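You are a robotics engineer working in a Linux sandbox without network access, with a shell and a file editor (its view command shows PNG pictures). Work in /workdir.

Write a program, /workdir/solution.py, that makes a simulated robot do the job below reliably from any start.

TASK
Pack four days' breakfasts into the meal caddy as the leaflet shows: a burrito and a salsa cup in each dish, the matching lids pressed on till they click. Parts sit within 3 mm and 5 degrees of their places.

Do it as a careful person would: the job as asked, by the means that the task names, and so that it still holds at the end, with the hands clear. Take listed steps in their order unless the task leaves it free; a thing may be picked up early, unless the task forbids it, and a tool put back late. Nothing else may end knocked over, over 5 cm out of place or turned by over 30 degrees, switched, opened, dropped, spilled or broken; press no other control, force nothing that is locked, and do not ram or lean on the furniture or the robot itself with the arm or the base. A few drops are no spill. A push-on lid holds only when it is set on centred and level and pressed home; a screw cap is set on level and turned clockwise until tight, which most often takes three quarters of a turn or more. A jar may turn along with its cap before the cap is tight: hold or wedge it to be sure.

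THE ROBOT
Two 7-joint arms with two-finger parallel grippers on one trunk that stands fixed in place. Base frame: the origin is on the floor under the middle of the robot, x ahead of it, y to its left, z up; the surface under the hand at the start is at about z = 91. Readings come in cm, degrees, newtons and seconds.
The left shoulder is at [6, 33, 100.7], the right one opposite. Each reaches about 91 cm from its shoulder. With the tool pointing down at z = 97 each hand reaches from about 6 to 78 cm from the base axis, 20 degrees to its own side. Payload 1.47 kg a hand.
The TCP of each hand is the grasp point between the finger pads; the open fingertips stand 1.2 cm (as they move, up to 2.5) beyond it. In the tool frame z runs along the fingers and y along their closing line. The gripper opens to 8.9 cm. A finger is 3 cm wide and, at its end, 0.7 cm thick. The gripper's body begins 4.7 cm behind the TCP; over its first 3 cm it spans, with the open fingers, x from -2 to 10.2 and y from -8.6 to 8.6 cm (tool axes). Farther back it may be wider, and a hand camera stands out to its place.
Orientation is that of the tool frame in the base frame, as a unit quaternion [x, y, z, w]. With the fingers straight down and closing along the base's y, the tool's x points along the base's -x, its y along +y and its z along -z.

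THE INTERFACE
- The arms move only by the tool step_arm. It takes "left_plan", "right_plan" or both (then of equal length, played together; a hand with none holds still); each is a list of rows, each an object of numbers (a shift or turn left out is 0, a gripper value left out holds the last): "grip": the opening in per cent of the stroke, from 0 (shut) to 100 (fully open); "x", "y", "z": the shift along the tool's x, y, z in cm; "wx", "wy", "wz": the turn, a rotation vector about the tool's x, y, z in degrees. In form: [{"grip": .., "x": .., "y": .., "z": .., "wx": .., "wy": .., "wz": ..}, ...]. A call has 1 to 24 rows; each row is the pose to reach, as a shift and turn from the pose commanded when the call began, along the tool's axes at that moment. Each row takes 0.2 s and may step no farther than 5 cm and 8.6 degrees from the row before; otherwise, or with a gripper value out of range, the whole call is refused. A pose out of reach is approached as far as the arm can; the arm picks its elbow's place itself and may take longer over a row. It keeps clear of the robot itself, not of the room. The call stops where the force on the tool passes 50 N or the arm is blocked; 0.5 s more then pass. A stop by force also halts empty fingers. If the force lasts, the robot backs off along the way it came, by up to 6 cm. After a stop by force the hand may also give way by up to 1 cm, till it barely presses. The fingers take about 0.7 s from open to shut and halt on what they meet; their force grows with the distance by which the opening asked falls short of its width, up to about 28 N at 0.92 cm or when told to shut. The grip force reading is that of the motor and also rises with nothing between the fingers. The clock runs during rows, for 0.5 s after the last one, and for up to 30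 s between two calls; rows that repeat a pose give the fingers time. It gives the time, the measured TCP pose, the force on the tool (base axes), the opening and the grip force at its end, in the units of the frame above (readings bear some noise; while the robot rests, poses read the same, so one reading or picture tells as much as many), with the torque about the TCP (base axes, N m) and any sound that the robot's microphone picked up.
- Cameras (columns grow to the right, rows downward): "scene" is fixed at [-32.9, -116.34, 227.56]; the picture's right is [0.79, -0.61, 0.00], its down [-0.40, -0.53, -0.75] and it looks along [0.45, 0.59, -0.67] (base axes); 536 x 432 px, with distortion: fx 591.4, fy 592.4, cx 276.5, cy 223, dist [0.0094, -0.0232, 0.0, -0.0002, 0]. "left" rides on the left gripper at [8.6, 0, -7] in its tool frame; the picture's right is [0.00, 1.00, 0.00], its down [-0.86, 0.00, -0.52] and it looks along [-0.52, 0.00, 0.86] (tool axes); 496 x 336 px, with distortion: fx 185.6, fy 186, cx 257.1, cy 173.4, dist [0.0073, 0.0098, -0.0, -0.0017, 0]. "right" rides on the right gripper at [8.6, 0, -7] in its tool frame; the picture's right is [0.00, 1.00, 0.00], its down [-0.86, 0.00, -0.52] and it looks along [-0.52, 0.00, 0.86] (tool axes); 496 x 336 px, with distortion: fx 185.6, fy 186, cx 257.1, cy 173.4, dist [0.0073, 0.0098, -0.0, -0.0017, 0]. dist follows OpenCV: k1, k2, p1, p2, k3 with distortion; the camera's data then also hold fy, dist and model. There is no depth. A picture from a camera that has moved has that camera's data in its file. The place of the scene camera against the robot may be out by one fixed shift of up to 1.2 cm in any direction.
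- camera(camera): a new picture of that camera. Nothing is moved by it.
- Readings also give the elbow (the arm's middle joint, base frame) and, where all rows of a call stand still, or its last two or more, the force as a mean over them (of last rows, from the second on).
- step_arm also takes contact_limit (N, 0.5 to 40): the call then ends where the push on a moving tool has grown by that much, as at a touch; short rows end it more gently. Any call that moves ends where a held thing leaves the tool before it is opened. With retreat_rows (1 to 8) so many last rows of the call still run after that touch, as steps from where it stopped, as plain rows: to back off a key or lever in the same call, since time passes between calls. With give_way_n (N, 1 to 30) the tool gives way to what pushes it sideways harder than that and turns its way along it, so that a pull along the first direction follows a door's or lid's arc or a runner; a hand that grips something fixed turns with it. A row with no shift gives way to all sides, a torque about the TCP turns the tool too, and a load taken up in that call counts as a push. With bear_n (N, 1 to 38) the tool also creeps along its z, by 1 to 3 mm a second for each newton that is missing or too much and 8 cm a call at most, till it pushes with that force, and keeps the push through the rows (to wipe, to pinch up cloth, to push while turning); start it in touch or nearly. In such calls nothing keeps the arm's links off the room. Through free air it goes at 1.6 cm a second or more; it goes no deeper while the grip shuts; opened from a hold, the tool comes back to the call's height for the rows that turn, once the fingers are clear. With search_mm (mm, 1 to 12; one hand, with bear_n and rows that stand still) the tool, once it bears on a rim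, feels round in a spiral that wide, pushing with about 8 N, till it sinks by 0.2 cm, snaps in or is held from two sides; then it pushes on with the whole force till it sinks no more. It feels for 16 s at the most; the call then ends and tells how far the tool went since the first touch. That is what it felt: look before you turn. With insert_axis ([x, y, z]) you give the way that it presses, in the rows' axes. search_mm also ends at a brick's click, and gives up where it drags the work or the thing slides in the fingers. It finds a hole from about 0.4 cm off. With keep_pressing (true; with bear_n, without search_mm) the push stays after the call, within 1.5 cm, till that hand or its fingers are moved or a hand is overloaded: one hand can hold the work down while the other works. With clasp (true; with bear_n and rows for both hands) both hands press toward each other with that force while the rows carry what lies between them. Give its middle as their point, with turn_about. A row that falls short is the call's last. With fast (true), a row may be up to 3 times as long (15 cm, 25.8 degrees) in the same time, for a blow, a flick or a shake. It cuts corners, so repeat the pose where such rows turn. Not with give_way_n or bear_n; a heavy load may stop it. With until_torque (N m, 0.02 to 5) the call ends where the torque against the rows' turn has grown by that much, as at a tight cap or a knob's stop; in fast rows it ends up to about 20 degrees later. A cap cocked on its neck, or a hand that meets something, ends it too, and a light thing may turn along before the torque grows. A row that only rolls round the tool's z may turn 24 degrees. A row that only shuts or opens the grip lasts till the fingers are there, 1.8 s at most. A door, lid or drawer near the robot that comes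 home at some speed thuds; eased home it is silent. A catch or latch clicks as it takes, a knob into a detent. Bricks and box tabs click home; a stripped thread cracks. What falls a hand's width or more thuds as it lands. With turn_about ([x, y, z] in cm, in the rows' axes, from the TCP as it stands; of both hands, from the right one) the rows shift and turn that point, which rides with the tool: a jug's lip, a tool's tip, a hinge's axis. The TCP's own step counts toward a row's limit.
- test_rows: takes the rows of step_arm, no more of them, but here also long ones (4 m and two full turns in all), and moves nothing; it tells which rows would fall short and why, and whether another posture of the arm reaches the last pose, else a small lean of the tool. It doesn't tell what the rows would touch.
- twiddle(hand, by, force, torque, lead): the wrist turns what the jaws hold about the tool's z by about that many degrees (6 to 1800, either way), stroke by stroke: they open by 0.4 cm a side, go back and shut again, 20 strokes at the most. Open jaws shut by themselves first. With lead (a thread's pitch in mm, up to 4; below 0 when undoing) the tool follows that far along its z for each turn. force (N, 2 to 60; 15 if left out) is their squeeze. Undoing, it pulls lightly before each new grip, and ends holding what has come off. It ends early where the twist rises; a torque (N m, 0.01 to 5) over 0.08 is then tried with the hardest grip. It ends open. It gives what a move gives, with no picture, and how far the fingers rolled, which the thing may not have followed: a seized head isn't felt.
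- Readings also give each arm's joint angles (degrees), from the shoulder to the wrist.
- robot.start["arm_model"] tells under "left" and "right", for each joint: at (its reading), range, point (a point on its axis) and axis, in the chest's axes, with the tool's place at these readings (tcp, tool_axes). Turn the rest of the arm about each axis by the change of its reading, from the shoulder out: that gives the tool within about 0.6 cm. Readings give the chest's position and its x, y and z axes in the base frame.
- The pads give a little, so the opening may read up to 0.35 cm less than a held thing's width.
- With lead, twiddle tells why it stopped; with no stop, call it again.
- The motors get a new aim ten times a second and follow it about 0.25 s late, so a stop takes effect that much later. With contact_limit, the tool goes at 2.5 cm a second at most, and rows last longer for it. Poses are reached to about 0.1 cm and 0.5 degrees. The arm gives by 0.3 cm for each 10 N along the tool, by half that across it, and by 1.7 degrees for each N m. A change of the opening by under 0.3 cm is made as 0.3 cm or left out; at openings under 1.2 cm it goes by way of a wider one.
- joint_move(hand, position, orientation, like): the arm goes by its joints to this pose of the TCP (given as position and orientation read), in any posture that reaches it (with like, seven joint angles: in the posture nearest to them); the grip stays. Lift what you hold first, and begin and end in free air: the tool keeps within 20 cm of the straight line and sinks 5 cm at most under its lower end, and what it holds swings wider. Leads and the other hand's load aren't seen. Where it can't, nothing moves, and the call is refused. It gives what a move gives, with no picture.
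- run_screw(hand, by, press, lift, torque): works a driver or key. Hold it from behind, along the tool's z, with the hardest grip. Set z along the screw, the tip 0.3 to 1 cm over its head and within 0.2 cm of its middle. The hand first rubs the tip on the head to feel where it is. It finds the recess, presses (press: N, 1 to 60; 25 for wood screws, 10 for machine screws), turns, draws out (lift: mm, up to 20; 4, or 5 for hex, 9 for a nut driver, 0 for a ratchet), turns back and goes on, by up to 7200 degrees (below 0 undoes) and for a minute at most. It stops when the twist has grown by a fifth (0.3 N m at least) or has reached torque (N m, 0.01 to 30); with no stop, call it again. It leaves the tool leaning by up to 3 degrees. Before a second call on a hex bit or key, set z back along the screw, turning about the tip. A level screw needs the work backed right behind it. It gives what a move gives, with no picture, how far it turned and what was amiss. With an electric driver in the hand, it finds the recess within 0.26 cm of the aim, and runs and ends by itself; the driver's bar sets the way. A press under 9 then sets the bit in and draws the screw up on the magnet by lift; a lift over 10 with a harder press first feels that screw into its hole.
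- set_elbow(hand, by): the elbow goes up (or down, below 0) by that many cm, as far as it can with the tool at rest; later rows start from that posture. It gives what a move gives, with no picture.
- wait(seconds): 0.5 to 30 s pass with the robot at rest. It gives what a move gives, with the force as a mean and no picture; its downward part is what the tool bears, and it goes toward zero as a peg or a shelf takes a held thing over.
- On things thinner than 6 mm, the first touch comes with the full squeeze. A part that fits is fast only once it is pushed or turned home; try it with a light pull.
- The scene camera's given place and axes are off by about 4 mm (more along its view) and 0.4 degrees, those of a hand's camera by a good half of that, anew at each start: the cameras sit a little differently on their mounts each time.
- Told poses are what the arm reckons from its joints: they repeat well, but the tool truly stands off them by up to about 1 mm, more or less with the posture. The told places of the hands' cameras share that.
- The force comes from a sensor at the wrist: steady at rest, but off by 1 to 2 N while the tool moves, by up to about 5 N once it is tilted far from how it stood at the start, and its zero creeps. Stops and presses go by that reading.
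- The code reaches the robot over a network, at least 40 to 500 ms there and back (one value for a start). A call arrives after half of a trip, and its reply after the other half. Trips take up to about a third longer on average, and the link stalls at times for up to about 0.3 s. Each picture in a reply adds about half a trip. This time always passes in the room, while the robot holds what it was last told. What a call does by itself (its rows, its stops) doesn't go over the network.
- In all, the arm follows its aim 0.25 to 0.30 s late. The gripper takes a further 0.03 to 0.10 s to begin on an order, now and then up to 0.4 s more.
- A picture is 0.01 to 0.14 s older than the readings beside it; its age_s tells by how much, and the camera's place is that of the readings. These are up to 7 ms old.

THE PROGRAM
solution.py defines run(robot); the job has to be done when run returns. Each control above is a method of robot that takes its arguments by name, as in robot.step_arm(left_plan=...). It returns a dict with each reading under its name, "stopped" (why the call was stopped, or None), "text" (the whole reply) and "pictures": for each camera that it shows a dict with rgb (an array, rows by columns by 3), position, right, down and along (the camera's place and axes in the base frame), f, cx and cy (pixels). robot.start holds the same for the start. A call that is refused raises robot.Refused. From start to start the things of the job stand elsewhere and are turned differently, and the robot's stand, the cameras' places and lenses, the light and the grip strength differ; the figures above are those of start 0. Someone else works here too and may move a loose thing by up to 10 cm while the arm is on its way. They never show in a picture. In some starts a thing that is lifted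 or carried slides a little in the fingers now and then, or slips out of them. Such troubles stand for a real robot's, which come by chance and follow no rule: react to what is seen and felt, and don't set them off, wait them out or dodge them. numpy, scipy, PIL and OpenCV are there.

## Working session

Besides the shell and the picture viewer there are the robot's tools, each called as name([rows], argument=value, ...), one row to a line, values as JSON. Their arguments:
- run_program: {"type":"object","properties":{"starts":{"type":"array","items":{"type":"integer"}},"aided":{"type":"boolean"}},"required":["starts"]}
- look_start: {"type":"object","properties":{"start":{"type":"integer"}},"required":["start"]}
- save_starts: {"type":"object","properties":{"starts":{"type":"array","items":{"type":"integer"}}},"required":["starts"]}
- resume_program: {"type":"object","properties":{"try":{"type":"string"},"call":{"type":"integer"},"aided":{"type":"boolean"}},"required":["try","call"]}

Start 0 reads:
time_s: 0.0
left_position: [34.49, 18.66, 120.57]
left_orientation: [-0.001, 1.0, 0.0, 0.0]
left_wrist_force: [0.0, 0.0, 0.0]
left_torque: [0.0, 0.0, 0.0]
left_finger_gap: 8.88
left_grip_force: 0.0
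left_joint angles: [57.7, -26.4, -20.0, 100.1, -9.0, 104.8, -142.5]
left_elbow: [2.91, 41.19, 129.1]
right_position: [37.36, -11.75, 116.98]
right_orientation: [0.001, 1.0, 0.0, 0.0]
right_wrist_force: [0.0, 0.0, 0.0]
right_torque: [0.0, 0.0, 0.0]
right_finger_gap: 8.88
right_grip_force: 0.0
right_joint angles: [54.0, -16.6, -15.6, 99.7, -4.5, 96.3, -141.4]
right_elbow: [5.1, -36.69, 130.2]
chest position: [-0.01, -0.01, 100.71]
chest axes: [[1.0, -0.0002, 0.0], [0.0002, 1.0, 0.0], [0.0, 0.0, 1.0]]
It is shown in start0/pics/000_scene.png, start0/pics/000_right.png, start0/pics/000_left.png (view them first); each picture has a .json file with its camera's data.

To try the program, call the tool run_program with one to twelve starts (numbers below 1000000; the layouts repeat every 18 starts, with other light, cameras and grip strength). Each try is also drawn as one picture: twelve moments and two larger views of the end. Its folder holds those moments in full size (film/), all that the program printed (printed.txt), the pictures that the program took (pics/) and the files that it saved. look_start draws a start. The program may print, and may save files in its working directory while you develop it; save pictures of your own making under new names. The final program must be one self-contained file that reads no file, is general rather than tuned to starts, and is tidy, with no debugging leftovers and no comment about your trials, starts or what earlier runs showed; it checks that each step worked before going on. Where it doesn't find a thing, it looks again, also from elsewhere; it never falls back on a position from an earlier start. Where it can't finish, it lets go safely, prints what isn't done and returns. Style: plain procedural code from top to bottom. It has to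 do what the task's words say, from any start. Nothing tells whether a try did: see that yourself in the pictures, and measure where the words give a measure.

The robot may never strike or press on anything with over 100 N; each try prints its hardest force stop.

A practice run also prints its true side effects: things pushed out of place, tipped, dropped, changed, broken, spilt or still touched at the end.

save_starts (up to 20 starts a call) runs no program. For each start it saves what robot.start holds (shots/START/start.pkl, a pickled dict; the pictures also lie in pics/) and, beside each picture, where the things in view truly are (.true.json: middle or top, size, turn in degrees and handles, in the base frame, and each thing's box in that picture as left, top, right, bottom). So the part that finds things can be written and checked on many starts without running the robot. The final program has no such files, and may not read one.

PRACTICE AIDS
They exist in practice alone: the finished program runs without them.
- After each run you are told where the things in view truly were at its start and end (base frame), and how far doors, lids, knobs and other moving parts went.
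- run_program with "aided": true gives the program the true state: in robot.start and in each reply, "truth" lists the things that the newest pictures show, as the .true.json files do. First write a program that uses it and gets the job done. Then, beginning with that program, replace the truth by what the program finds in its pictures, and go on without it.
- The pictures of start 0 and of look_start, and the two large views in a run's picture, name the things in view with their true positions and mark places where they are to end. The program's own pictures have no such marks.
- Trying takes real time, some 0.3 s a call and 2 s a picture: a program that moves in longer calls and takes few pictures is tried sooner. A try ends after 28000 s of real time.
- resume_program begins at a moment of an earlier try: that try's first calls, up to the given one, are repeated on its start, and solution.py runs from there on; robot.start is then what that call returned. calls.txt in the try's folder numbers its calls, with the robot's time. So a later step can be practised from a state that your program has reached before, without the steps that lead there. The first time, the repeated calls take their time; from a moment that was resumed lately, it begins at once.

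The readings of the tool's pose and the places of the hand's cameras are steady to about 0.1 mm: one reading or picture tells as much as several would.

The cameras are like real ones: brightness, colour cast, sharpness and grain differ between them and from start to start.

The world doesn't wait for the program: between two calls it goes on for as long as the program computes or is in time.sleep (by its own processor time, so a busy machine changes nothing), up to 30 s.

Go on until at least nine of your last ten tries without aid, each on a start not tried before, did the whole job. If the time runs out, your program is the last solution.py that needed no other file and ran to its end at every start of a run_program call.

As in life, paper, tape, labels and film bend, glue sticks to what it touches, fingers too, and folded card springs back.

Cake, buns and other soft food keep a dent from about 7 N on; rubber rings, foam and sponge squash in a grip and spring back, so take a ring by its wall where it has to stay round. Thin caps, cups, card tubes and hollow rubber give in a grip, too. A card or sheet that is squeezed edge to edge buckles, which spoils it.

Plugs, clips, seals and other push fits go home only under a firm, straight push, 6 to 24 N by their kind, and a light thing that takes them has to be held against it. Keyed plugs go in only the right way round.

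```bash
cd /workdir && ls -laR . | head -50 && cat start0/pics/*.json; nproc; free -g; python3 -c "import cv2, scipy, numpy; print(cv2.__version__, scipy.__version__, numpy.__version__)"
```

```text
.:
total 16
drwxr-xr-x  4 agent agent 4096 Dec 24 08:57 .
drwxr-xr-x 22 root  root  4096 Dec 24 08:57 ..
drwxr-xr-x  2 agent agent 4096 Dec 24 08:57 pics
drwxr-xr-x  3 agent agent 4096 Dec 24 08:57 start0

./pics:
total 8
drwxr-xr-x 2 agent agent 4096 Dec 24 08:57 .
drwxr-xr-x 4 agent agent 4096 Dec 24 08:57 ..

./start0:
total 12
drwxr-xr-x 3 agent agent 4096 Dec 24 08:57 .
drwxr-xr-x 4 agent agent 4096 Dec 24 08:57 ..
drwxr-xr-x 2 agent agent 4096 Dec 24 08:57 pics

./start0/pics:
total 952
drwxr-xr-x 2 agent agent   4096 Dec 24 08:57 .
drwxr-xr-x 3 agent agent   4096 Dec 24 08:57 ..
-rw-r--r-- 1 agent agent    270 Jan  1  1970 000_left.json
-rw-r--r-- 1 agent agent 278921 Jan  1  1970 000_left.png
-rw-r--r-- 1 agent agent    271 Jan  1  1970 000_right.json
-rw-r--r-- 1 agent agent 283952 Jan  1  1970 000_right.png
-rw-r--r-- 1 agent agent    274 Jan  1  1970 000_scene.json
-rw-r--r-- 1 agent agent 382657 Jan  1  1970 000_scene.png
{"position": [25.95, 18.62, 127.57], "right": [-0.0024, 1.0, -0.0002], "down": [0.8562, 0.0022, 0.5166], "along": [0.5166, 0.0011, -0.8562], "f": 185.6, "cx": 257.1, "cy": 173.4, "fy": 186.0, "dist": [0.0073, 0.0098, -0.0, -0.0017, 0], "model": "radial", "age_s": 0.049}{"position": [28.77, -11.81, 123.92], "right": [0.0008, 1.0, -0.0007], "down": [0.8559, -0.0004, 0.5172], "along": [0.5172, -0.001, -0.8559], "f": 185.6, "cx": 257.1, "cy": 173.4, "fy": 186.0, "dist": [0.0073, 0.0098, -0.0, -0.0017, 0], "model": "radial", "age_s": 0.046}{"position": [-32.9, -116.34, 227.56], "right": [0.7945, -0.6072, 0.0], "down": [-0.4048, -0.5296, -0.7454], "along":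 [0.4527, 0.5923, -0.6666], "f": 591.4, "cx": 276.5, "cy": 223.0, "fy": 592.4, "dist": [0.0094, -0.0232, 0.0, -0.0002, 0], "model": "radial", "age_s": 0.023}2
               total        used        free      shared  buff/cache   available
Mem:               3           0           3           0           0           3
Swap:              0           0           0
4.12.0 1.16.1 2.3.5
```

View /workdir/start0/pics/000_scene.png

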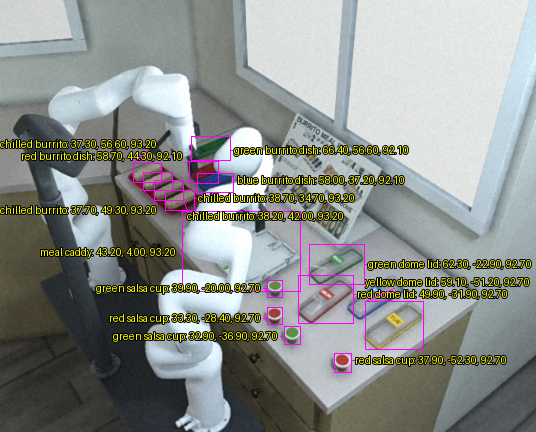

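View /workdir/start0/pics/000_right.png

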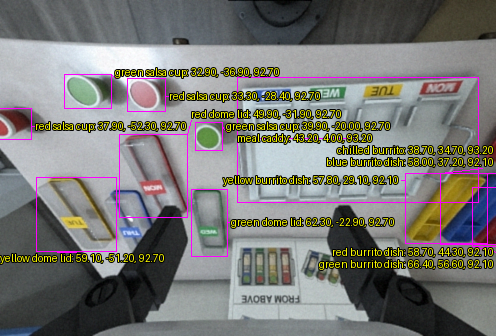

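View /workdir/start0/pics/000_left.png

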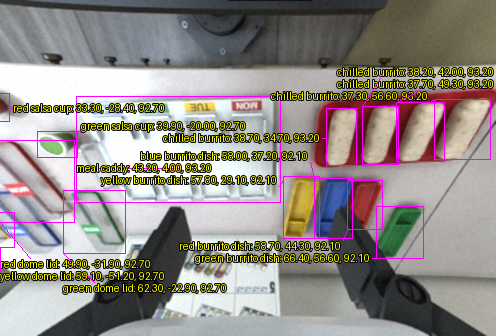

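save_starts(starts=[0,1,2,3,4,5,6,7,8,9,10,11,12,13,14,15,16,17])

```text
shots/0: start.pkl, pics/000_scene.true.json, pics/000_right.true.json, pics/000_left.true.json
shots/1: start.pkl, pics/000_scene.true.json, pics/000_right.true.json, pics/000_left.true.json
shots/2: start.pkl, pics/000_scene.true.json, pics/000_right.true.json, pics/000_left.true.json
shots/3: start.pkl, pics/000_scene.true.json, pics/000_right.true.json, pics/000_left.true.json
shots/4: start.pkl, pics/000_scene.true.json, pics/000_right.true.json, pics/000_left.true.json
shots/5: start.pkl, pics/000_scene.true.json, pics/000_right.true.json, pics/000_left.true.json
shots/6: start.pkl, pics/000_scene.true.json, pics/000_right.true.json, pics/000_left.true.json
shots/7: start.pkl, pics/000_scene.true.json, pics/000_right.true.json, pics/000_left.true.json
shots/8: start.pkl, pics/000_scene.true.json, pics/000_right.true.json, pics/000_left.true.json
shots/9: start.pkl, pics/000_scene.true.json, pics/000_right.true.json, pics/000_left.true.json
shots/10: start.pkl, pics/000_scene.true.json, pics/000_right.true.json, pics/000_left.true.json
shots/11: start.pkl, pics/000_scene.true.json, pics/000_right.true.json, pics/000_left.true.json
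shots/12: start.pkl, pics/000_scene.true.json, pics/000_right.true.json, pics/000_left.true.json
shots/13: start.pkl, pics/000_scene.true.json, pics/000_right.true.json, pics/000_left.true.json
shots/14: start.pkl, pics/000_scene.true.json, pics/000_right.true.json, pics/000_left.true.json
shots/15: start.pkl, pics/000_scene.true.json, pics/000_right.true.json, pics/000_left.true.json
shots/16: start.pkl, pics/000_scene.true.json, pics/000_right.true.json, pics/000_left.true.json
shots/17: start.pkl, pics/000_scene.true.json, pics/000_right.true.json, pics/000_left.true.json
```

```bash
cd /workdir && ls shots/0 shots/0/pics; for c in scene right left; do echo $c; python3 -c "
import json
d=json.load(open('shots/0/pics/000_$c.true.json'))
print(type(d))
for t in (d if isinstance(d,list) else d.items()): print(t)
"; done; python3 -c "
import pickle
d=pickle.load(open('shots/0/start.pkl','rb'))
for k,v in d.items():
    if k=='pictures':
        for c,p in v.items(): print(c,{a:(b if a!='rgb' else b.shape) for a,b in p.items()})
    else: print(k,v)
"
```

```text
shots/0:
pics
start.pkl

shots/0/pics:
000_left.json
000_left.png
000_left.true.json
000_right.json
000_right.png
000_right.true.json
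000_scene.json
000_scene.png
000_scene.true.json
scene
<class 'dict'>
('time_s', 0.0)
('things', [{'name': 'meal caddy', 'centre': [43.2, 4.0, 93.2], 'size': [38.1, 22.4, 4.5], 'yaw': -88.0, 'tilt': 0, 'foot_top_z': [91.0, 95.5], 'box': [182, 211, 300, 291]}, {'name': 'red burrito dish', 'centre': [58.7, 44.3, 92.1], 'size': [5.4, 18.4, 2.2], 'yaw': -89.0, 'tilt': 0, 'foot_top_z': [91.0, 93.2], 'box': [189, 161, 218, 183]}, {'name': 'yellow burrito dish', 'centre': [57.8, 29.1, 92.1], 'size': [5.4, 18.4, 2.2], 'yaw': -95.0, 'tilt': 0, 'foot_top_z': [91.0, 93.2]}, {'name': 'green burrito dish', 'centre': [66.4, 56.6, 92.1], 'size': [5.4, 18.4, 2.2], 'yaw': 90.0, 'tilt': 0, 'foot_top_z': [91.0, 93.2], 'box': [191, 136, 230, 160]}, {'name': 'blue burrito dish', 'centre': [58.0, 37.2, 92.1], 'size': [5.4, 18.4, 2.2], 'yaw': -90.0, 'tilt': 0, 'foot_top_z': [91.0, 93.2], 'box': [197, 173, 233, 192]}, {'name': 'chilled burrito', 'centre': [37.3, 56.6, 93.2], 'size': [11.2, 4.2, 3.6], 'yaw': 6.0, 'tilt': 0, 'foot_top_z': [91.4, 95.0], 'box': [133, 163, 161, 182]}, {'name': 'chilled burrito', 'centre': [37.7, 49.3, 93.2], 'size': [11.2, 4.2, 3.6], 'yaw': 2.0, 'tilt': 0, 'foot_top_z': [91.4, 95.0], 'box': [143, 172, 172, 190]}, {'name': 'chilled burrito', 'centre': [38.2, 42.0, 93.2], 'size': [11.2, 4.2, 3.6], 'yaw': 5.0, 'tilt': 0, 'foot_top_z': [91.4, 95.0], 'box': [154, 180, 183, 200]}, {'name': 'chilled burrito', 'centre': [38.7, 34.7, 93.2], 'size': [11.2, 4.2, 3.6], 'yaw': 3.0, 'tilt': 0, 'foot_top_z': [91.4, 95.0], 'box': [165, 190, 194, 210]}, {'name': 'red salsa cup', 'centre': [33.3, -28.4, 92.7], 'size': [4.4, 4.4, 3.5], 'yaw': -171.0, 'tilt': 0, 'foot_top_z': [91.0, 94.5], 'box': [267, 307, 282, 324]}, {'name': 'green salsa cup', 'centre': [32.9, -36.9, 92.7], 'size':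 [4.4, 4.4, 3.5], 'yaw': -164.0, 'tilt': 0, 'foot_top_z': [91.0, 94.5], 'box': [284, 326, 300, 344]}, {'name': 'red salsa cup', 'centre': [37.9, -52.3, 92.7], 'size': [4.4, 4.4, 3.5], 'yaw': 163.0, 'tilt': 0, 'foot_top_z': [91.0, 94.5], 'box': [334, 353, 351, 372]}, {'name': 'green salsa cup', 'centre': [39.9, -20.0, 92.7], 'size': [4.4, 4.4, 3.5], 'yaw': 151.0, 'tilt': 0, 'foot_top_z': [91.0, 94.5], 'box': [267, 280, 282, 297]}, {'name': 'red dome lid', 'centre': [49.9, -31.9, 92.7], 'size': [6.0, 19.0, 3.4], 'yaw': -84.0, 'tilt': 0, 'foot_top_z': [91.0, 94.4], 'box': [298, 275, 353, 323]}, {'name': 'yellow dome lid', 'centre': [59.1, -51.2, 92.7], 'size': [6.0, 19.0, 3.4], 'yaw': -89.0, 'tilt': 0, 'foot_top_z': [91.0, 94.4], 'box': [365, 301, 423, 349]}, {'name': 'green dome lid', 'centre': [62.3, -22.9, 92.7], 'size': [6.0, 19.0, 3.4], 'yaw': -91.0, 'tilt': 0, 'foot_top_z': [91.0, 94.4], 'box': [309, 244, 364, 284]}])
right
<class 'dict'>
('time_s', 0.0)
('things', [{'name': 'meal caddy', 'centre': [43.2, 4.0, 93.2], 'size': [38.1, 22.4, 4.5], 'yaw': -88.0, 'tilt': 0, 'foot_top_z': [91.0, 95.5], 'box': [237, 77, 478, 202]}, {'name': 'red burrito dish', 'centre': [58.7, 44.3, 92.1], 'size': [5.4, 18.4, 2.2], 'yaw': -89.0, 'tilt': 0, 'foot_top_z': [91.0, 93.2], 'box': [472, 187, 525, 246]}, {'name': 'yellow burrito dish', 'centre': [57.8, 29.1, 92.1], 'size': [5.4, 18.4, 2.2], 'yaw': -95.0, 'tilt': 0, 'foot_top_z': [91.0, 93.2], 'box': [405, 173, 487, 243]}, {'name': 'green burrito dish', 'centre': [66.4, 56.6, 92.1], 'size': [5.4, 18.4, 2.2], 'yaw': 90.0, 'tilt': 0, 'foot_top_z': [91.0, 93.2], 'box': [501, 236, 526, 266]}, {'name': 'blue burrito dish', 'centre': [58.0, 37.2, 92.1], 'size': [5.4, 18.4, 2.2], 'yaw': -90.0, 'tilt': 0, 'foot_top_z': [91.0, 93.2], 'box': [440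, 173, 525, 244]}, {'name': 'chilled burrito', 'centre': [37.3, 56.6, 93.2], 'size': [11.2, 4.2, 3.6], 'yaw': 6.0, 'tilt': 0, 'foot_top_z': [91.4, 95.0]}, {'name': 'chilled burrito', 'centre': [37.7, 49.3, 93.2], 'size': [11.2, 4.2, 3.6], 'yaw': 2.0, 'tilt': 0, 'foot_top_z': [91.4, 95.0]}, {'name': 'chilled burrito', 'centre': [38.2, 42.0, 93.2], 'size': [11.2, 4.2, 3.6], 'yaw': 5.0, 'tilt': 0, 'foot_top_z': [91.4, 95.0]}, {'name': 'chilled burrito', 'centre': [38.7, 34.7, 93.2], 'size': [11.2, 4.2, 3.6], 'yaw': 3.0, 'tilt': 0, 'foot_top_z': [91.4, 95.0], 'box': [506, 124, 525, 159]}, {'name': 'red salsa cup', 'centre': [33.3, -28.4, 92.7], 'size': [4.4, 4.4, 3.5], 'yaw': -171.0, 'tilt': 0, 'foot_top_z': [91.0, 94.5], 'box': [127, 78, 165, 111]}, {'name': 'green salsa cup', 'centre': [32.9, -36.9, 92.7], 'size': [4.4, 4.4, 3.5], 'yaw': -164.0, 'tilt': 0, 'foot_top_z': [91.0, 94.5], 'box': [64, 74, 111, 108]}, {'name': 'red salsa cup', 'centre': [37.9, -52.3, 92.7], 'size': [4.4, 4.4, 3.5], 'yaw': 163.0, 'tilt': 0, 'foot_top_z': [91.0, 94.5], 'box': [-15, 108, 31, 139]}, {'name': 'green salsa cup', 'centre': [39.9, -20.0, 92.7], 'size': [4.4, 4.4, 3.5], 'yaw': 151.0, 'tilt': 0, 'foot_top_z': [91.0, 94.5], 'box': [195, 122, 222, 150]}, {'name': 'red dome lid', 'centre': [49.9, -31.9, 92.7], 'size': [6.0, 19.0, 3.4], 'yaw': -84.0, 'tilt': 0, 'foot_top_z': [91.0, 94.4], 'box': [119, 134, 187, 217]}, {'name': 'yellow dome lid', 'centre': [59.1, -51.2, 92.7], 'size': [6.0, 19.0, 3.4], 'yaw': -89.0, 'tilt': 0, 'foot_top_z': [91.0, 94.4], 'box': [36, 177, 116, 251]}, {'name': 'green dome lid', 'centre': [62.3, -22.9, 92.7], 'size': [6.0, 19.0, 3.4], 'yaw': -91.0, 'tilt': 0, 'foot_top_z': [91.0, 94.4], 'box': [191, 189, 227, 256]}])
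left
<class 'dict'>
('time_s', 0.0)
('things', [{'name': 'meal caddy', 'centre': [43.2, 4.0, 93.2], 'size': [38.1, 22.4, 4.5], 'yaw': -88.0, 'tilt': 0, 'foot_top_z': [91.0, 95.5], 'box': [76, 96, 280, 202]}, {'name': 'red burrito dish', 'centre': [58.7, 44.3, 92.1], 'size': [5.4, 18.4, 2.2], 'yaw': -89.0, 'tilt': 0, 'foot_top_z': [91.0, 93.2], 'box': [347, 180, 382, 229]}, {'name': 'yellow burrito dish', 'centre': [57.8, 29.1, 92.1], 'size': [5.4, 18.4, 2.2], 'yaw': -95.0, 'tilt': 0, 'foot_top_z': [91.0, 93.2], 'box': [283, 176, 319, 238]}, {'name': 'green burrito dish', 'centre': [66.4, 56.6, 92.1], 'size': [5.4, 18.4, 2.2], 'yaw': 90.0, 'tilt': 0, 'foot_top_z': [91.0, 93.2], 'box': [376, 206, 423, 258]}, {'name': 'blue burrito dish', 'centre': [58.0, 37.2, 92.1], 'size': [5.4, 18.4, 2.2], 'yaw': -90.0, 'tilt': 0, 'foot_top_z': [91.0, 93.2], 'box': [314, 178, 352, 238]}, {'name': 'chilled burrito', 'centre': [37.3, 56.6, 93.2], 'size': [11.2, 4.2, 3.6], 'yaw': 6.0, 'tilt': 0, 'foot_top_z': [91.4, 95.0], 'box': [434, 99, 490, 159]}, {'name': 'chilled burrito', 'centre': [37.7, 49.3, 93.2], 'size': [11.2, 4.2, 3.6], 'yaw': 2.0, 'tilt': 0, 'foot_top_z': [91.4, 95.0], 'box': [396, 102, 444, 161]}, {'name': 'chilled burrito', 'centre': [38.2, 42.0, 93.2], 'size': [11.2, 4.2, 3.6], 'yaw': 5.0, 'tilt': 0, 'foot_top_z': [91.4, 95.0], 'box': [362, 106, 398, 164]}, {'name': 'chilled burrito', 'centre': [38.7, 34.7, 93.2], 'size': [11.2, 4.2, 3.6], 'yaw': 3.0, 'tilt': 0, 'foot_top_z': [91.4, 95.0], 'box': [326, 108, 356, 165]}, {'name': 'red salsa cup', 'centre': [33.3, -28.4, 92.7], 'size': [4.4, 4.4, 3.5], 'yaw': -171.0, 'tilt': 0, 'foot_top_z': [91.0, 94.5], 'box': [-15, 93, 9, 121]}, {'name': 'green salsa cup', 'centre': [32.9, -36.9, 92.7], 'size': [4.4, 4.4, 3.5], 'yaw': -164.0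, 'tilt': 0, 'foot_top_z': [91.0, 94.5]}, {'name': 'red salsa cup', 'centre': [37.9, -52.3, 92.7], 'size': [4.4, 4.4, 3.5], 'yaw': 163.0, 'tilt': 0, 'foot_top_z': [91.0, 94.5]}, {'name': 'green salsa cup', 'centre': [39.9, -20.0, 92.7], 'size': [4.4, 4.4, 3.5], 'yaw': 151.0, 'tilt': 0, 'foot_top_z': [91.0, 94.5], 'box': [37, 131, 77, 157]}, {'name': 'red dome lid', 'centre': [49.9, -31.9, 92.7], 'size': [6.0, 19.0, 3.4], 'yaw': -84.0, 'tilt': 0, 'foot_top_z': [91.0, 94.4], 'box': [-14, 140, 74, 222]}, {'name': 'yellow dome lid', 'centre': [59.1, -51.2, 92.7], 'size': [6.0, 19.0, 3.4], 'yaw': -89.0, 'tilt': 0, 'foot_top_z': [91.0, 94.4], 'box': [-15, 212, 14, 247]}, {'name': 'green dome lid', 'centre': [62.3, -22.9, 92.7], 'size': [6.0, 19.0, 3.4], 'yaw': -91.0, 'tilt': 0, 'foot_top_z': [91.0, 94.4], 'box': [63, 190, 125, 253]}])
stopped None
text time_s: 0.0
left_position: [34.49, 18.66, 120.57]
left_orientation: [-0.001, 1.0, 0.0, 0.0]
left_wrist_force: [0.0, 0.0, 0.0]
left_torque: [0.0, 0.0, 0.0]
left_finger_gap: 8.88
left_grip_force: 0.0
left_joint angles: [57.7, -26.4, -20.0, 100.1, -9.0, 104.8, -142.5]
left_elbow: [2.91, 41.19, 129.1]
right_position: [37.36, -11.75, 116.98]
right_orientation: [0.001, 1.0, 0.0, 0.0]
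right_wrist_force: [0.0, 0.0, 0.0]
right_torque: [0.0, 0.0, 0.0]
right_finger_gap: 8.88
right_grip_force: 0.0
right_joint angles: [54.0, -16.6, -15.6, 99.7, -4.5, 96.3, -141.4]
right_elbow: [5.1, -36.69, 130.2]
chest position: [-0.01, -0.01, 100.71]
chest axes: [[1.0, -0.0002, 0.0], [0.0002, 1.0, 0.0], [0.0, 0.0, 1.0]]
time_s 0.0
left_position [34.49, 18.66, 120.57]
left_orientation [-0.001, 1.0, 0.0, 0.0]
left_wrist_force [0.0, 0.0, 0.0]
left_torque [0.0, 0.0, 0.0]
left_finger_gap 8.88
left_grip_force 0.0
left_joint angles [57.7, -26.4, -20.0, 100.1, -9.0, 104.8, -142.5]
left_elbow [2.91, 41.19, 129.1]
right_position [37.36, -11.75, 116.98]
right_orientation [0.001, 1.0, 0.0, 0.0]
right_wrist_force [0.0, 0.0, 0.0]
right_torque [0.0, 0.0, 0.0]
right_finger_gap 8.88
right_grip_force 0.0
right_joint angles [54.0, -16.6, -15.6, 99.7, -4.5, 96.3, -141.4]
right_elbow [5.1, -36.69, 130.2]
chest position [-0.01, -0.01, 100.71]
chest axes [[1.0, -0.0002, 0.0], [0.0002, 1.0, 0.0], [0.0, 0.0, 1.0]]
scene {'position': array([ -32.9 , -116.34,  227.56]), 'right': array([ 0.7945, -0.6072,  0.    ]), 'down': array([-0.4048, -0.5296, -0.7454]), 'along': array([ 0.4527,  0.5923, -0.6666]), 'f': 591.4, 'cx': 276.5, 'cy': 223.0, 'fy': 592.4, 'dist': array([ 0.0094, -0.0232,  0.    , -0.0002,  0.    ]), 'model': 'radial', 'age_s': 0.023, 'rgb': (432, 536, 3)}
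right {'position': array([ 28.77, -11.81, 123.92]), 'right': array([ 8.e-04,  1.e+00, -7.e-04]), 'down': array([ 8.559e-01, -4.000e-04,  5.172e-01]), 'along': array([ 0.5172, -0.001 , -0.8559]), 'f': 185.6, 'cx': 257.1, 'cy': 173.4, 'fy': 186.0, 'dist': array([ 0.0073,  0.0098, -0.    , -0.0017,  0.    ]), 'model': 'radial', 'age_s': 0.046, 'rgb': (336, 496, 3)}
left {'position': array([ 25.95,  18.62, 127.57]), 'right': array([-2.4e-03,  1.0e+00, -2.0e-04]), 'down': array([0.8562, 0.0022, 0.5166]), 'along': array([ 0.5166,  0.0011, -0.8562]), 'f': 185.6, 'cx': 257.1, 'cy': 173.4, 'fy': 186.0, 'dist': array([ 0.0073,  0.0098, -0.    , -0.0017,  0.    ]), 'model': 'radial', 'age_s': 0.049, 'rgb': (336, 496, 3)}
arm_model {'left': {'at': [57.69, -26.36, -19.97, 100.06, -9.0, 104.77, -142.5], 'range': [[-175.0, 175.0], [-116.0, 118.0], [-175.0, 175.0], [-3.0, 181.0], [-175.0, 175.0], [-95.0, 178.0], [-175.0, 175.0]], 'point': [[6.0, 33.0, 0.0], [6.0, 33.0, 0.0], [-0.95, 44.0, 26.25], [2.93, 41.22, 28.44], [28.45, 23.27, 44.56], [28.45, 23.27, 44.56], [34.48, 18.66, 34.85]], 'axis': [[0.0, 0.0, -1.0], [0.8452, 0.5345, 0.0], [0.2373, -0.3753, -0.896], [0.6308, 0.761, -0.1517], [-0.7689, 0.5866, -0.2544], [0.6067, 0.795, -0.0004], [0.0007, 0.0, 1.0]], 'slides': [False, False, False, False, False, False, False], 'tcp': [34.47, 18.66, 19.87], 'tool_axes': [[-1.0, -0.0026, 0.0007], [-0.0026, 1.0, 0.0], [-0.0007, 0.0, -1.0]]}, 'right': {'at': [54.02, -16.57, -15.62, 99.69, -4.47, 96.3, -141.42], 'range': [[-175.0, 175.0], [-116.0, 118.0], [-175.0, 175.0], [-3.0, 181.0], [-175.0, 175.0], [-95.0, 178.0], [-175.0, 175.0]], 'point': [[6.0, -33.0, 0.0], [6.0, -33.0, 0.0], [1.09, -39.76, 28.08], [5.08, -36.67, 29.53], [31.43, -16.46, 40.95], [31.43, -16.46, 40.95], [37.37, -11.73, 31.25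]], 'axis': [[0.0, 0.0, 1.0], [-0.8092, 0.5875, 0.0], [-0.1675, -0.2308, 0.9585], [-0.6277, 0.7747, 0.0768], [0.7776, 0.6192, 0.1093], [-0.6229, 0.7823, -0.0006], [0.0001, -0.0007, -1.0]], 'slides': [False, False, False, False, False, False, False], 'tcp': [37.38, -11.74, 16.27], 'tool_axes': [[-1.0, 0.0009, -0.0001], [0.0009, 1.0, -0.0007], [0.0001, -0.0007, -1.0]]}}
```

```bash
cd /workdir && mkdir -p tmp && python3 -c "
import cv2, numpy as np
ims=[cv2.imread(f'shots/{i}/pics/000_scene.png') for i in range(18)]
print([i.shape for i in ims])
ims=[cv2.resize(i,(536,432)) for i in ims]
for k in range(2):
    rows=[np.hstack(ims[k*9+r*3:k*9+r*3+3]) for r in range(3)]
    cv2.imwrite(f'tmp/scenes{k}.png',np.vstack(rows))
"
python3 -c "
import json,pickle
for i in range(18):
    th={}
    for c in ['scene','left','right']:
        for t in json.load(open(f'shots/{i}/pics/000_{c}.true.json'))['things']:
            th[(t['name'],tuple(t['centre']))]=t
    d=pickle.load(open(f'shots/{i}/start.pkl','rb'))
    print('==',i,d['left_position'],d['right_position'],d['chest position'])
    if i in (1,2,3):
      for k in sorted(th): t=th[k]; print('  ',t['name'],t['centre'],t['size'],t['yaw'],t['foot_top_z'])
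    else:
      print('   ', sorted(set((t['name'].split()[-1],tuple(t['size'])) for t in th.values())), [ (t['centre'],t['yaw']) for t in th.values() if 'caddy' in t['name']], len(th))
"
```

```text
[(432, 536, 3), (432, 536, 3), (432, 536, 3), (432, 536, 3), (432, 536, 3), (432, 536, 3), (432, 536, 3), (432, 536, 3), (432, 536, 3), (432, 536, 3), (432, 536, 3), (432, 536, 3), (432, 536, 3), (432, 536, 3), (432, 536, 3), (432, 536, 3), (432, 536, 3), (432, 536, 3)]
== 0 [34.49, 18.66, 120.57] [37.36, -11.75, 116.98] [-0.01, -0.01, 100.71]
    [('burrito', (11.2, 4.2, 3.6)), ('caddy', (38.1, 22.4, 4.5)), ('cup', (4.4, 4.4, 3.5)), ('dish', (5.4, 18.4, 2.2)), ('lid', (6.0, 19.0, 3.4))] [([43.2, 4.0, 93.2], -88.0)] 16
== 1 [36.15, 15.1, 120.24] [34.04, -19.35, 118.87] [0.03, 0.0, 100.7]
   blue burrito dish [67.9, 32.7, 92.1] [5.4, 18.4, 2.2] -88.0 [91.0, 93.2]
   chilled burrito [46.2, 51.9, 93.2] [11.2, 4.2, 3.6] 9.0 [91.4, 95.0]
   chilled burrito [47.1, 44.6, 93.2] [11.2, 4.2, 3.6] 5.0 [91.4, 95.0]
   chilled burrito [48.0, 37.4, 93.2] [11.2, 4.2, 3.6] 8.0 [91.4, 95.0]
   chilled burrito [48.9, 30.1, 93.2] [11.2, 4.2, 3.6] 6.0 [91.4, 95.0]
   green burrito dish [68.1, 55.4, 92.1] [5.4, 18.4, 2.2] 121.0 [91.0, 93.2]
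   green dome lid [63.3, -26.8, 92.7] [6.0, 19.0, 3.4] -87.0 [91.0, 94.4]
   green salsa cup [43.0, -43.0, 92.7] [4.4, 4.4, 3.5] 135.0 [91.0, 94.5]
   green salsa cup [52.8, -55.8, 92.7] [4.4, 4.4, 3.5] -132.0 [91.0, 94.5]
   meal caddy [61.5, -2.3, 93.2] [38.1, 22.4, 4.5] -92.0 [91.0, 95.5]
   red burrito dish [71.0, 42.5, 92.1] [5.4, 18.4, 2.2] -100.0 [91.0, 93.2]
   red dome lid [64.4, -37.0, 92.7] [6.0, 19.0, 3.4] -91.0 [91.0, 94.4]
   red salsa cup [39.1, -25.5, 92.7] [4.4, 4.4, 3.5] 173.0 [91.0, 94.5]
   red salsa cup [46.8, -32.2, 92.7] [4.4, 4.4, 3.5] -32.0 [91.0, 94.5]
   yellow burrito dish [71.0, 24.6, 92.1] [5.4, 18.4, 2.2] -94.0 [91.0, 93.2]
   yellow dome lid [69.8, -54.5, 92.7] [6.0, 19.0, 3.4] -85.0 [91.0, 94.4]
== 2 [37.27, 11.95, 120.38] [31.07, -64.25, 114.94] [-0.01, 0.01, 100.7]
   blue burrito dish [70.8, 29.3, 92.1] [5.4, 18.4, 2.2] -96.0 [91.0, 93.2]
   chilled burrito [45.7, 46.0, 93.2] [11.2, 4.2, 3.6] 2.0 [91.4, 95.0]
   chilled burrito [45.8, 24.1, 93.2] [11.2, 4.2, 3.6] -1.0 [91.4, 95.0]
   chilled burrito [45.8, 31.4, 93.2] [11.2, 4.2, 3.6] 1.0 [91.4, 95.0]
   chilled burrito [45.8, 38.7, 93.2] [11.2, 4.2, 3.6] -2.0 [91.4, 95.0]
   green burrito dish [76.4, 39.5, 92.1] [5.4, 18.4, 2.2] 77.0 [91.0, 93.2]
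   green dome lid [68.3, -33.3, 92.7] [6.0, 19.0, 3.4] -89.0 [91.0, 94.4]
   green salsa cup [40.3, -55.1, 92.7] [4.4, 4.4, 3.5] -32.0 [91.0, 94.5]
   green salsa cup [42.6, -36.2, 92.7] [4.4, 4.4, 3.5] -57.0 [91.0, 94.5]
   meal caddy [61.2, -7.2, 93.2] [38.1, 22.4, 4.5] -80.0 [91.0, 95.5]
   red burrito dish [70.8, 51.7, 92.1] [5.4, 18.4, 2.2] -99.0 [91.0, 93.2]
   red dome lid [67.2, -41.5, 92.7] [6.0, 19.0, 3.4] -93.0 [91.0, 94.4]
   red salsa cup [51.5, -44.1, 92.7] [4.4, 4.4, 3.5] -177.0 [91.0, 94.5]
   red salsa cup [52.6, -34.4, 92.7] [4.4, 4.4, 3.5] 23.0 [91.0, 94.5]
   yellow burrito dish [66.1, 20.3, 92.1] [5.4, 18.4, 2.2] -90.0 [91.0, 93.2]
   yellow dome lid [57.1, -63.2, 92.7] [6.0, 19.0, 3.4] -97.0 [91.0, 94.4]
== 3 [38.56, 6.61, 122.11] [54.96, -33.03, 109.6] [-0.02, -0.01, 100.71]
   blue burrito dish [56.1, 29.1, 92.1] [5.4, 18.4, 2.2] -86.0 [91.0, 93.2]
   chilled burrito [36.7, 20.2, 93.2] [11.2, 4.2, 3.6] -3.0 [91.4, 95.0]
   chilled burrito [37.0, 27.5, 93.2] [11.2, 4.2, 3.6] -1.0 [91.4, 95.0]
   chilled burrito [37.3, 34.8, 93.2] [11.2, 4.2, 3.6] -4.0 [91.4, 95.0]
   chilled burrito [37.6, 42.1, 93.2] [11.2, 4.2, 3.6] 0.0 [91.4, 95.0]
   green burrito dish [57.1, 50.1, 92.1] [5.4, 18.4, 2.2] 78.0 [91.0, 93.2]
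   green dome lid [57.5, -32.5, 92.7] [6.0, 19.0, 3.4] -90.0 [91.0, 94.4]
   green salsa cup [36.9, -47.5, 92.7] [4.4, 4.4, 3.5] -94.0 [91.0, 94.5]
   green salsa cup [37.4, -55.5, 92.7] [4.4, 4.4, 3.5] -35.0 [91.0, 94.5]
   meal caddy [47.4, -7.4, 93.2] [38.1, 22.4, 4.5] -84.0 [91.0, 95.5]
   red burrito dish [66.2, 38.6, 92.1] [5.4, 18.4, 2.2] 86.0 [91.0, 93.2]
   red dome lid [56.3, -41.2, 92.7] [6.0, 19.0, 3.4] -87.0 [91.0, 94.4]
   red salsa cup [29.2, -8.8, 92.7] [4.4, 4.4, 3.5] 97.0 [91.0, 94.5]
   red salsa cup [38.0, -32.8, 92.7] [4.4, 4.4, 3.5] -43.0 [91.0, 94.5]
   yellow burrito dish [62.1, 19.3, 92.1] [5.4, 18.4, 2.2] -94.0 [91.0, 93.2]
   yellow dome lid [57.3, -63.5, 92.7] [6.0, 19.0, 3.4] 96.0 [91.0, 94.4]
== 4 [32.48, 21.89, 121.06] [38.5, -7.21, 116.9] [0.0, -0.01, 100.71]
    [('burrito', (11.2, 4.2, 3.6)), ('caddy', (38.1, 22.4, 4.5)), ('cup', (4.4, 4.4, 3.5)), ('dish', (5.4, 18.4, 2.2)), ('lid', (6.0, 19.0, 3.4))] [([54.5, 9.7, 93.2], -175.0)] 16
== 5 [37.22, 12.12, 116.38] [32.81, -21.46, 122.21] [-0.01, -0.02, 100.7]
    [('burrito', (11.2, 4.2, 3.6)), ('caddy', (38.1, 22.4, 4.5)), ('cup', (4.4, 4.4, 3.5)), ('dish', (5.4, 18.4, 2.2)), ('lid', (6.0, 19.0, 3.4))] [([60.8, -7.8, 93.2], -87.0)] 16
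== 6 [45.83, 6.38, 119.49] [34.54, -18.54, 124.38] [0.0, 0.0, 100.69]
    [('burrito', (11.2, 4.2, 3.6)), ('caddy', (38.1, 22.4, 4.5)), ('cup', (4.4, 4.4, 3.5)), ('dish', (5.4, 18.4, 2.2)), ('lid', (6.0, 19.0, 3.4))] [([49.4, -8.2, 93.2], -94.0)] 16
== 7 [35.32, 16.94, 121.27] [36.44, -14.44, 120.03] [0.0, 0.01, 100.7]
    [('burrito', (11.2, 4.2, 3.6)), ('caddy', (38.1, 22.4, 4.5)), ('cup', (4.4, 4.4, 3.5)), ('dish', (5.4, 18.4, 2.2)), ('lid', (6.0, 19.0, 3.4))] [([54.2, -1.5, 93.2], -100.0)] 16
== 8 [35.38, 16.87, 121.31] [32.71, -33.02, 121.25] [0.02, -0.0, 100.7]
    [('burrito', (11.2, 4.2, 3.6)), ('caddy', (38.1, 22.4, 4.5)), ('cup', (4.4, 4.4, 3.5)), ('dish', (5.4, 18.4, 2.2)), ('lid', (6.0, 19.0, 3.4))] [([46.5, 7.0, 93.2], -90.0)] 16
== 9 [33.65, 20.0, 122.37] [45.78, -6.18, 120.33] [-0.01, -0.01, 100.7]
    [('burrito', (11.2, 4.2, 3.6)), ('caddy', (38.1, 22.4, 4.5)), ('cup', (4.4, 4.4, 3.5)), ('dish', (5.4, 18.4, 2.2)), ('lid', (6.0, 19.0, 3.4))] [([57.6, 7.6, 93.2], -92.0)] 16
== 10 [31.38, 6.41, 125.38] [54.96, -33.03, 109.59] [-0.0, 0.0, 100.7]
    [('burrito', (11.2, 4.2, 3.6)), ('caddy', (38.1, 22.4, 4.5)), ('cup', (4.4, 4.4, 3.5)), ('dish', (5.4, 18.4, 2.2)), ('lid', (6.0, 19.0, 3.4))] [([46.3, -5.4, 93.2], 2.0)] 16
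== 11 [33.83, 19.73, 125.18] [36.27, -14.78, 125.52] [-0.01, 0.01, 100.7]
    [('burrito', (11.2, 4.2, 3.6)), ('caddy', (38.1, 22.4, 4.5)), ('cup', (4.4, 4.4, 3.5)), ('dish', (5.4, 18.4, 2.2)), ('lid', (6.0, 19.0, 3.4))] [([56.3, 2.5, 93.2], -98.0)] 16
== 12 [35.53, 16.55, 115.65] [37.9, -9.79, 121.52] [0.02, -0.0, 100.69]
    [('burrito', (11.2, 4.2, 3.6)), ('caddy', (38.1, 22.4, 4.5)), ('cup', (4.4, 4.4, 3.5)), ('dish', (5.4, 18.4, 2.2)), ('lid', (6.0, 19.0, 3.4))] [([51.1, 2.2, 93.2], -93.0)] 16
== 13 [35.62, 16.48, 117.49] [30.87, -8.47, 125.66] [-0.0, 0.02, 100.71]
    [('burrito', (11.2, 4.2, 3.6)), ('caddy', (38.1, 22.4, 4.5)), ('cup', (4.4, 4.4, 3.5)), ('dish', (5.4, 18.4, 2.2)), ('lid', (6.0, 19.0, 3.4))] [([46.9, 6.5, 93.2], -88.0)] 16
== 14 [34.79, 17.87, 120.56] [37.55, -11.07, 117.02] [0.01, -0.02, 100.7]
    [('burrito', (11.2, 4.2, 3.6)), ('caddy', (38.1, 22.4, 4.5)), ('cup', (4.4, 4.4, 3.5)), ('dish', (5.4, 18.4, 2.2)), ('lid', (6.0, 19.0, 3.4))] [([57.6, 2.9, 93.2], -95.0)] 16
== 15 [37.96, 9.43, 119.0] [32.7, -33.0, 118.99] [-0.0, 0.0, 100.71]
    [('burrito', (11.2, 4.2, 3.6)), ('caddy', (38.1, 22.4, 4.5)), ('cup', (4.4, 4.4, 3.5)), ('dish', (5.4, 18.4, 2.2)), ('lid', (6.0, 19.0, 3.4))] [([53.7, -6.7, 93.2], -95.0)] 16
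== 16 [35.99, 15.44, 117.38] [36.32, -14.58, 124.72] [0.02, 0.0, 100.71]
    [('burrito', (11.2, 4.2, 3.6)), ('caddy', (38.1, 22.4, 4.5)), ('cup', (4.4, 4.4, 3.5)), ('dish', (5.4, 18.4, 2.2)), ('lid', (6.0, 19.0, 3.4))] [([54.1, -2.5, 93.2], -93.0)] 16
== 17 [36.64, 13.91, 119.17] [33.99, -19.43, 120.22] [-0.0, -0.01, 100.7]
    [('burrito', (11.2, 4.2, 3.6)), ('caddy', (38.1, 22.4, 4.5)), ('cup', (4.4, 4.4, 3.5)), ('dish', (5.4, 18.4, 2.2)), ('lid', (6.0, 19.0, 3.4))] [([50.1, -2.4, 93.2], -89.0)] 16
```

View /workdir/tmp/scenes0.png

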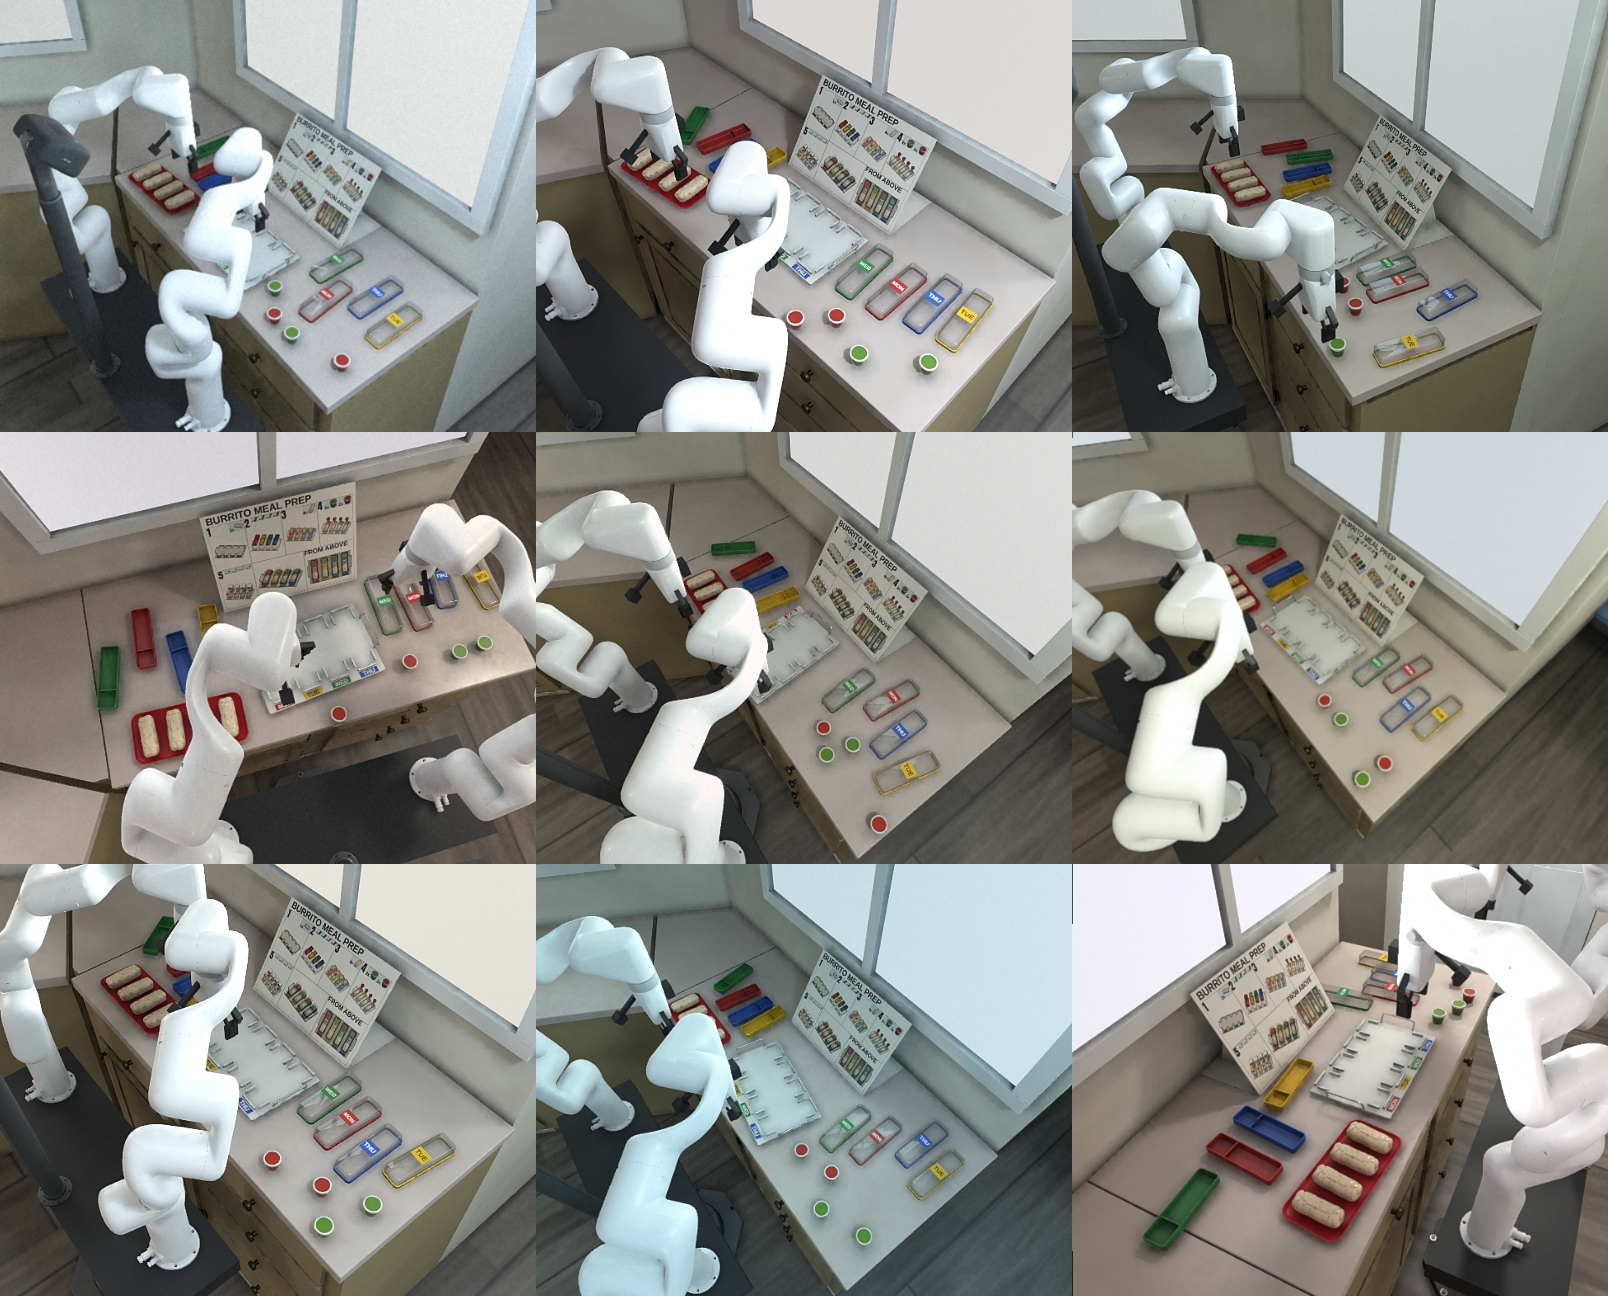

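View /workdir/tmp/scenes1.png

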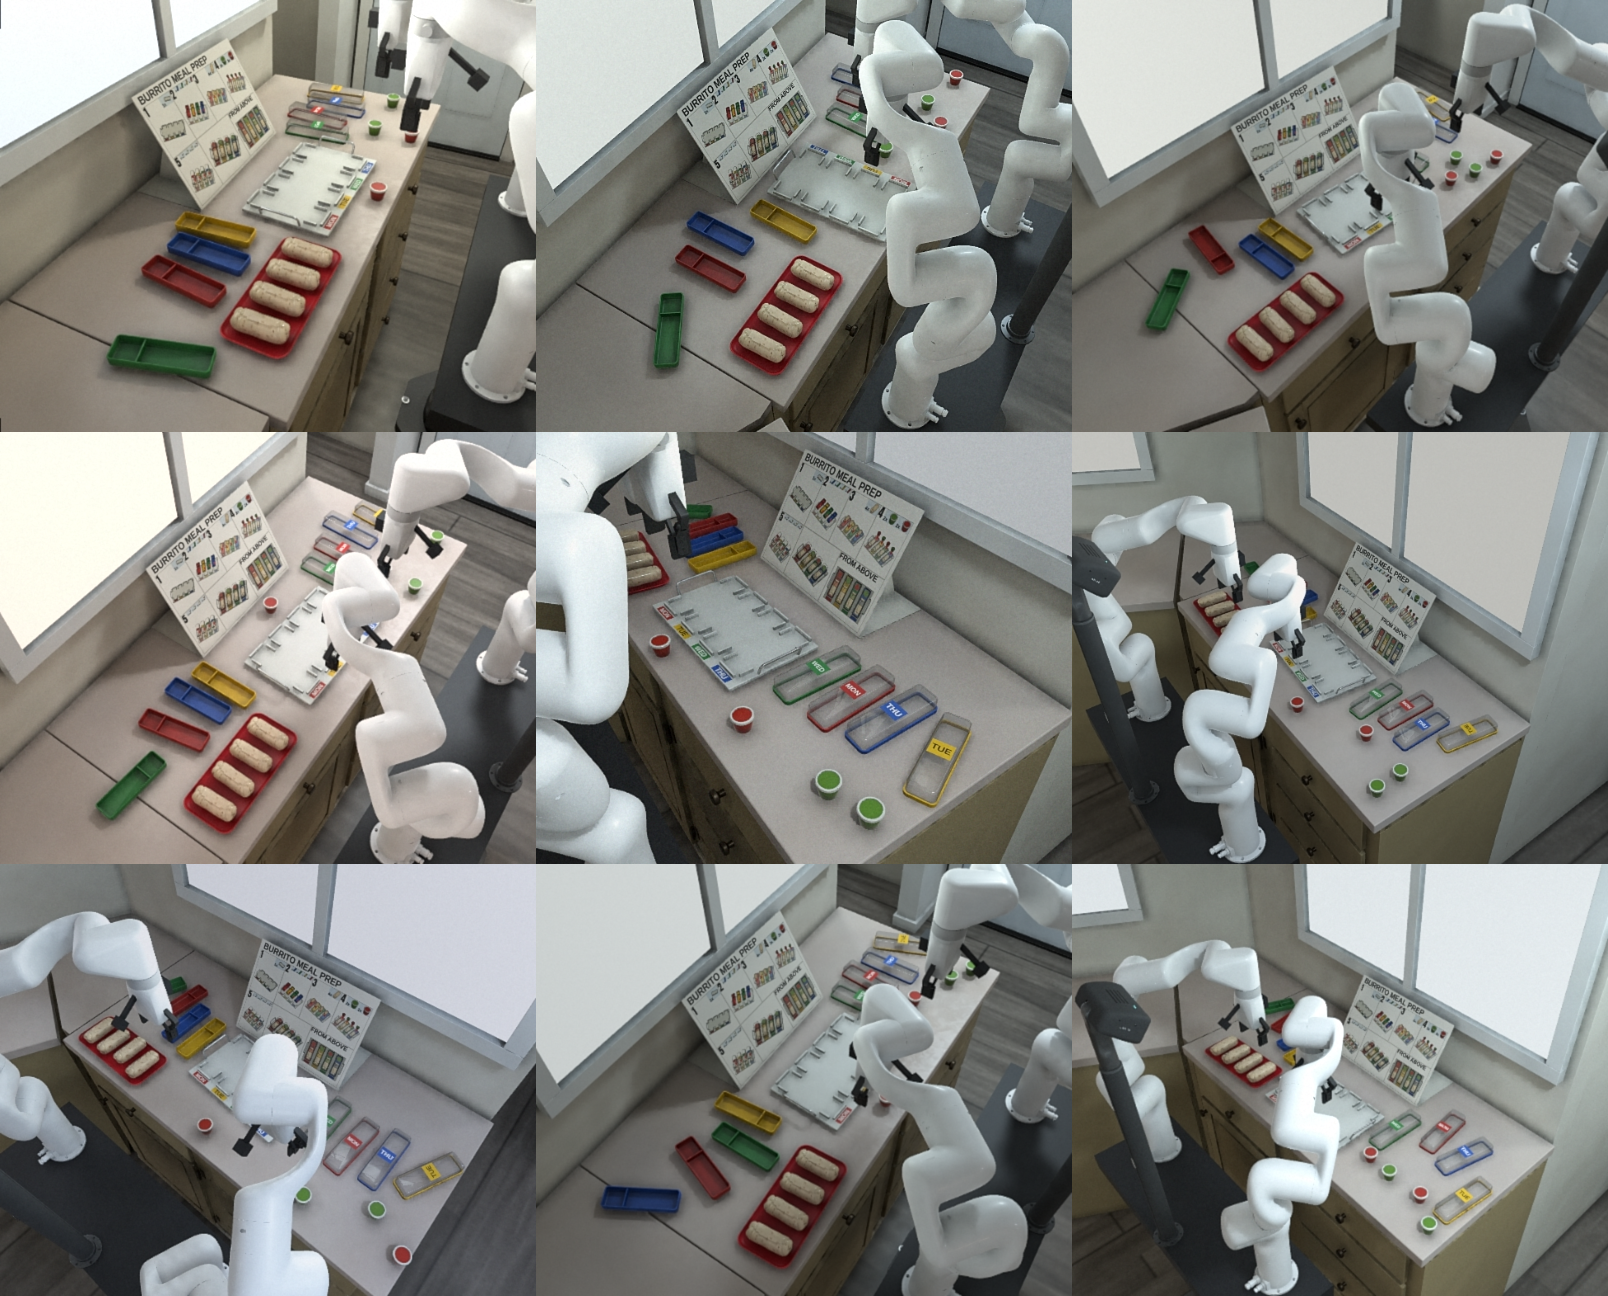

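look_start(start=10)

```text
time_s: 0.0
left_position: [31.38, 6.41, 125.38]
left_orientation: [0.0, 1.0, 0.0, 0.0]
left_wrist_force: [0.0, 0.0, 0.0]
left_torque: [0.0, 0.0, 0.0]
left_finger_gap: 8.89
left_grip_force: 0.1
left_joint angles: [39.8, -10.2, 5.2, 78.9, 1.0, 111.2, -134.7]
left_elbow: [5.68, 32.6, 130.49]
right_position: [54.96, -33.03, 109.59]
right_orientation: [0.001, 1.0, 0.0, 0.001]
right_wrist_force: [0.0, 0.0, 0.0]
right_torque: [0.0, 0.0, 0.0]
right_finger_gap: 8.89
right_grip_force: 0.1
right_joint angles: [106.8, -32.0, -82.7, 91.0, -31.8, 93.0, -156.4]
right_elbow: [15.31, -45.8, 125.91]
chest position: [-0.0, 0.0, 100.7]
chest axes: [[1.0, 0.0, 0.0], [0.0, 1.0, 0.0], [0.0, 0.0, 1.0]]
pictures: runs/002_start10/pics/000_scene.png, runs/002_start10/pics/000_right.png, runs/002_start10/pics/000_left.png
```

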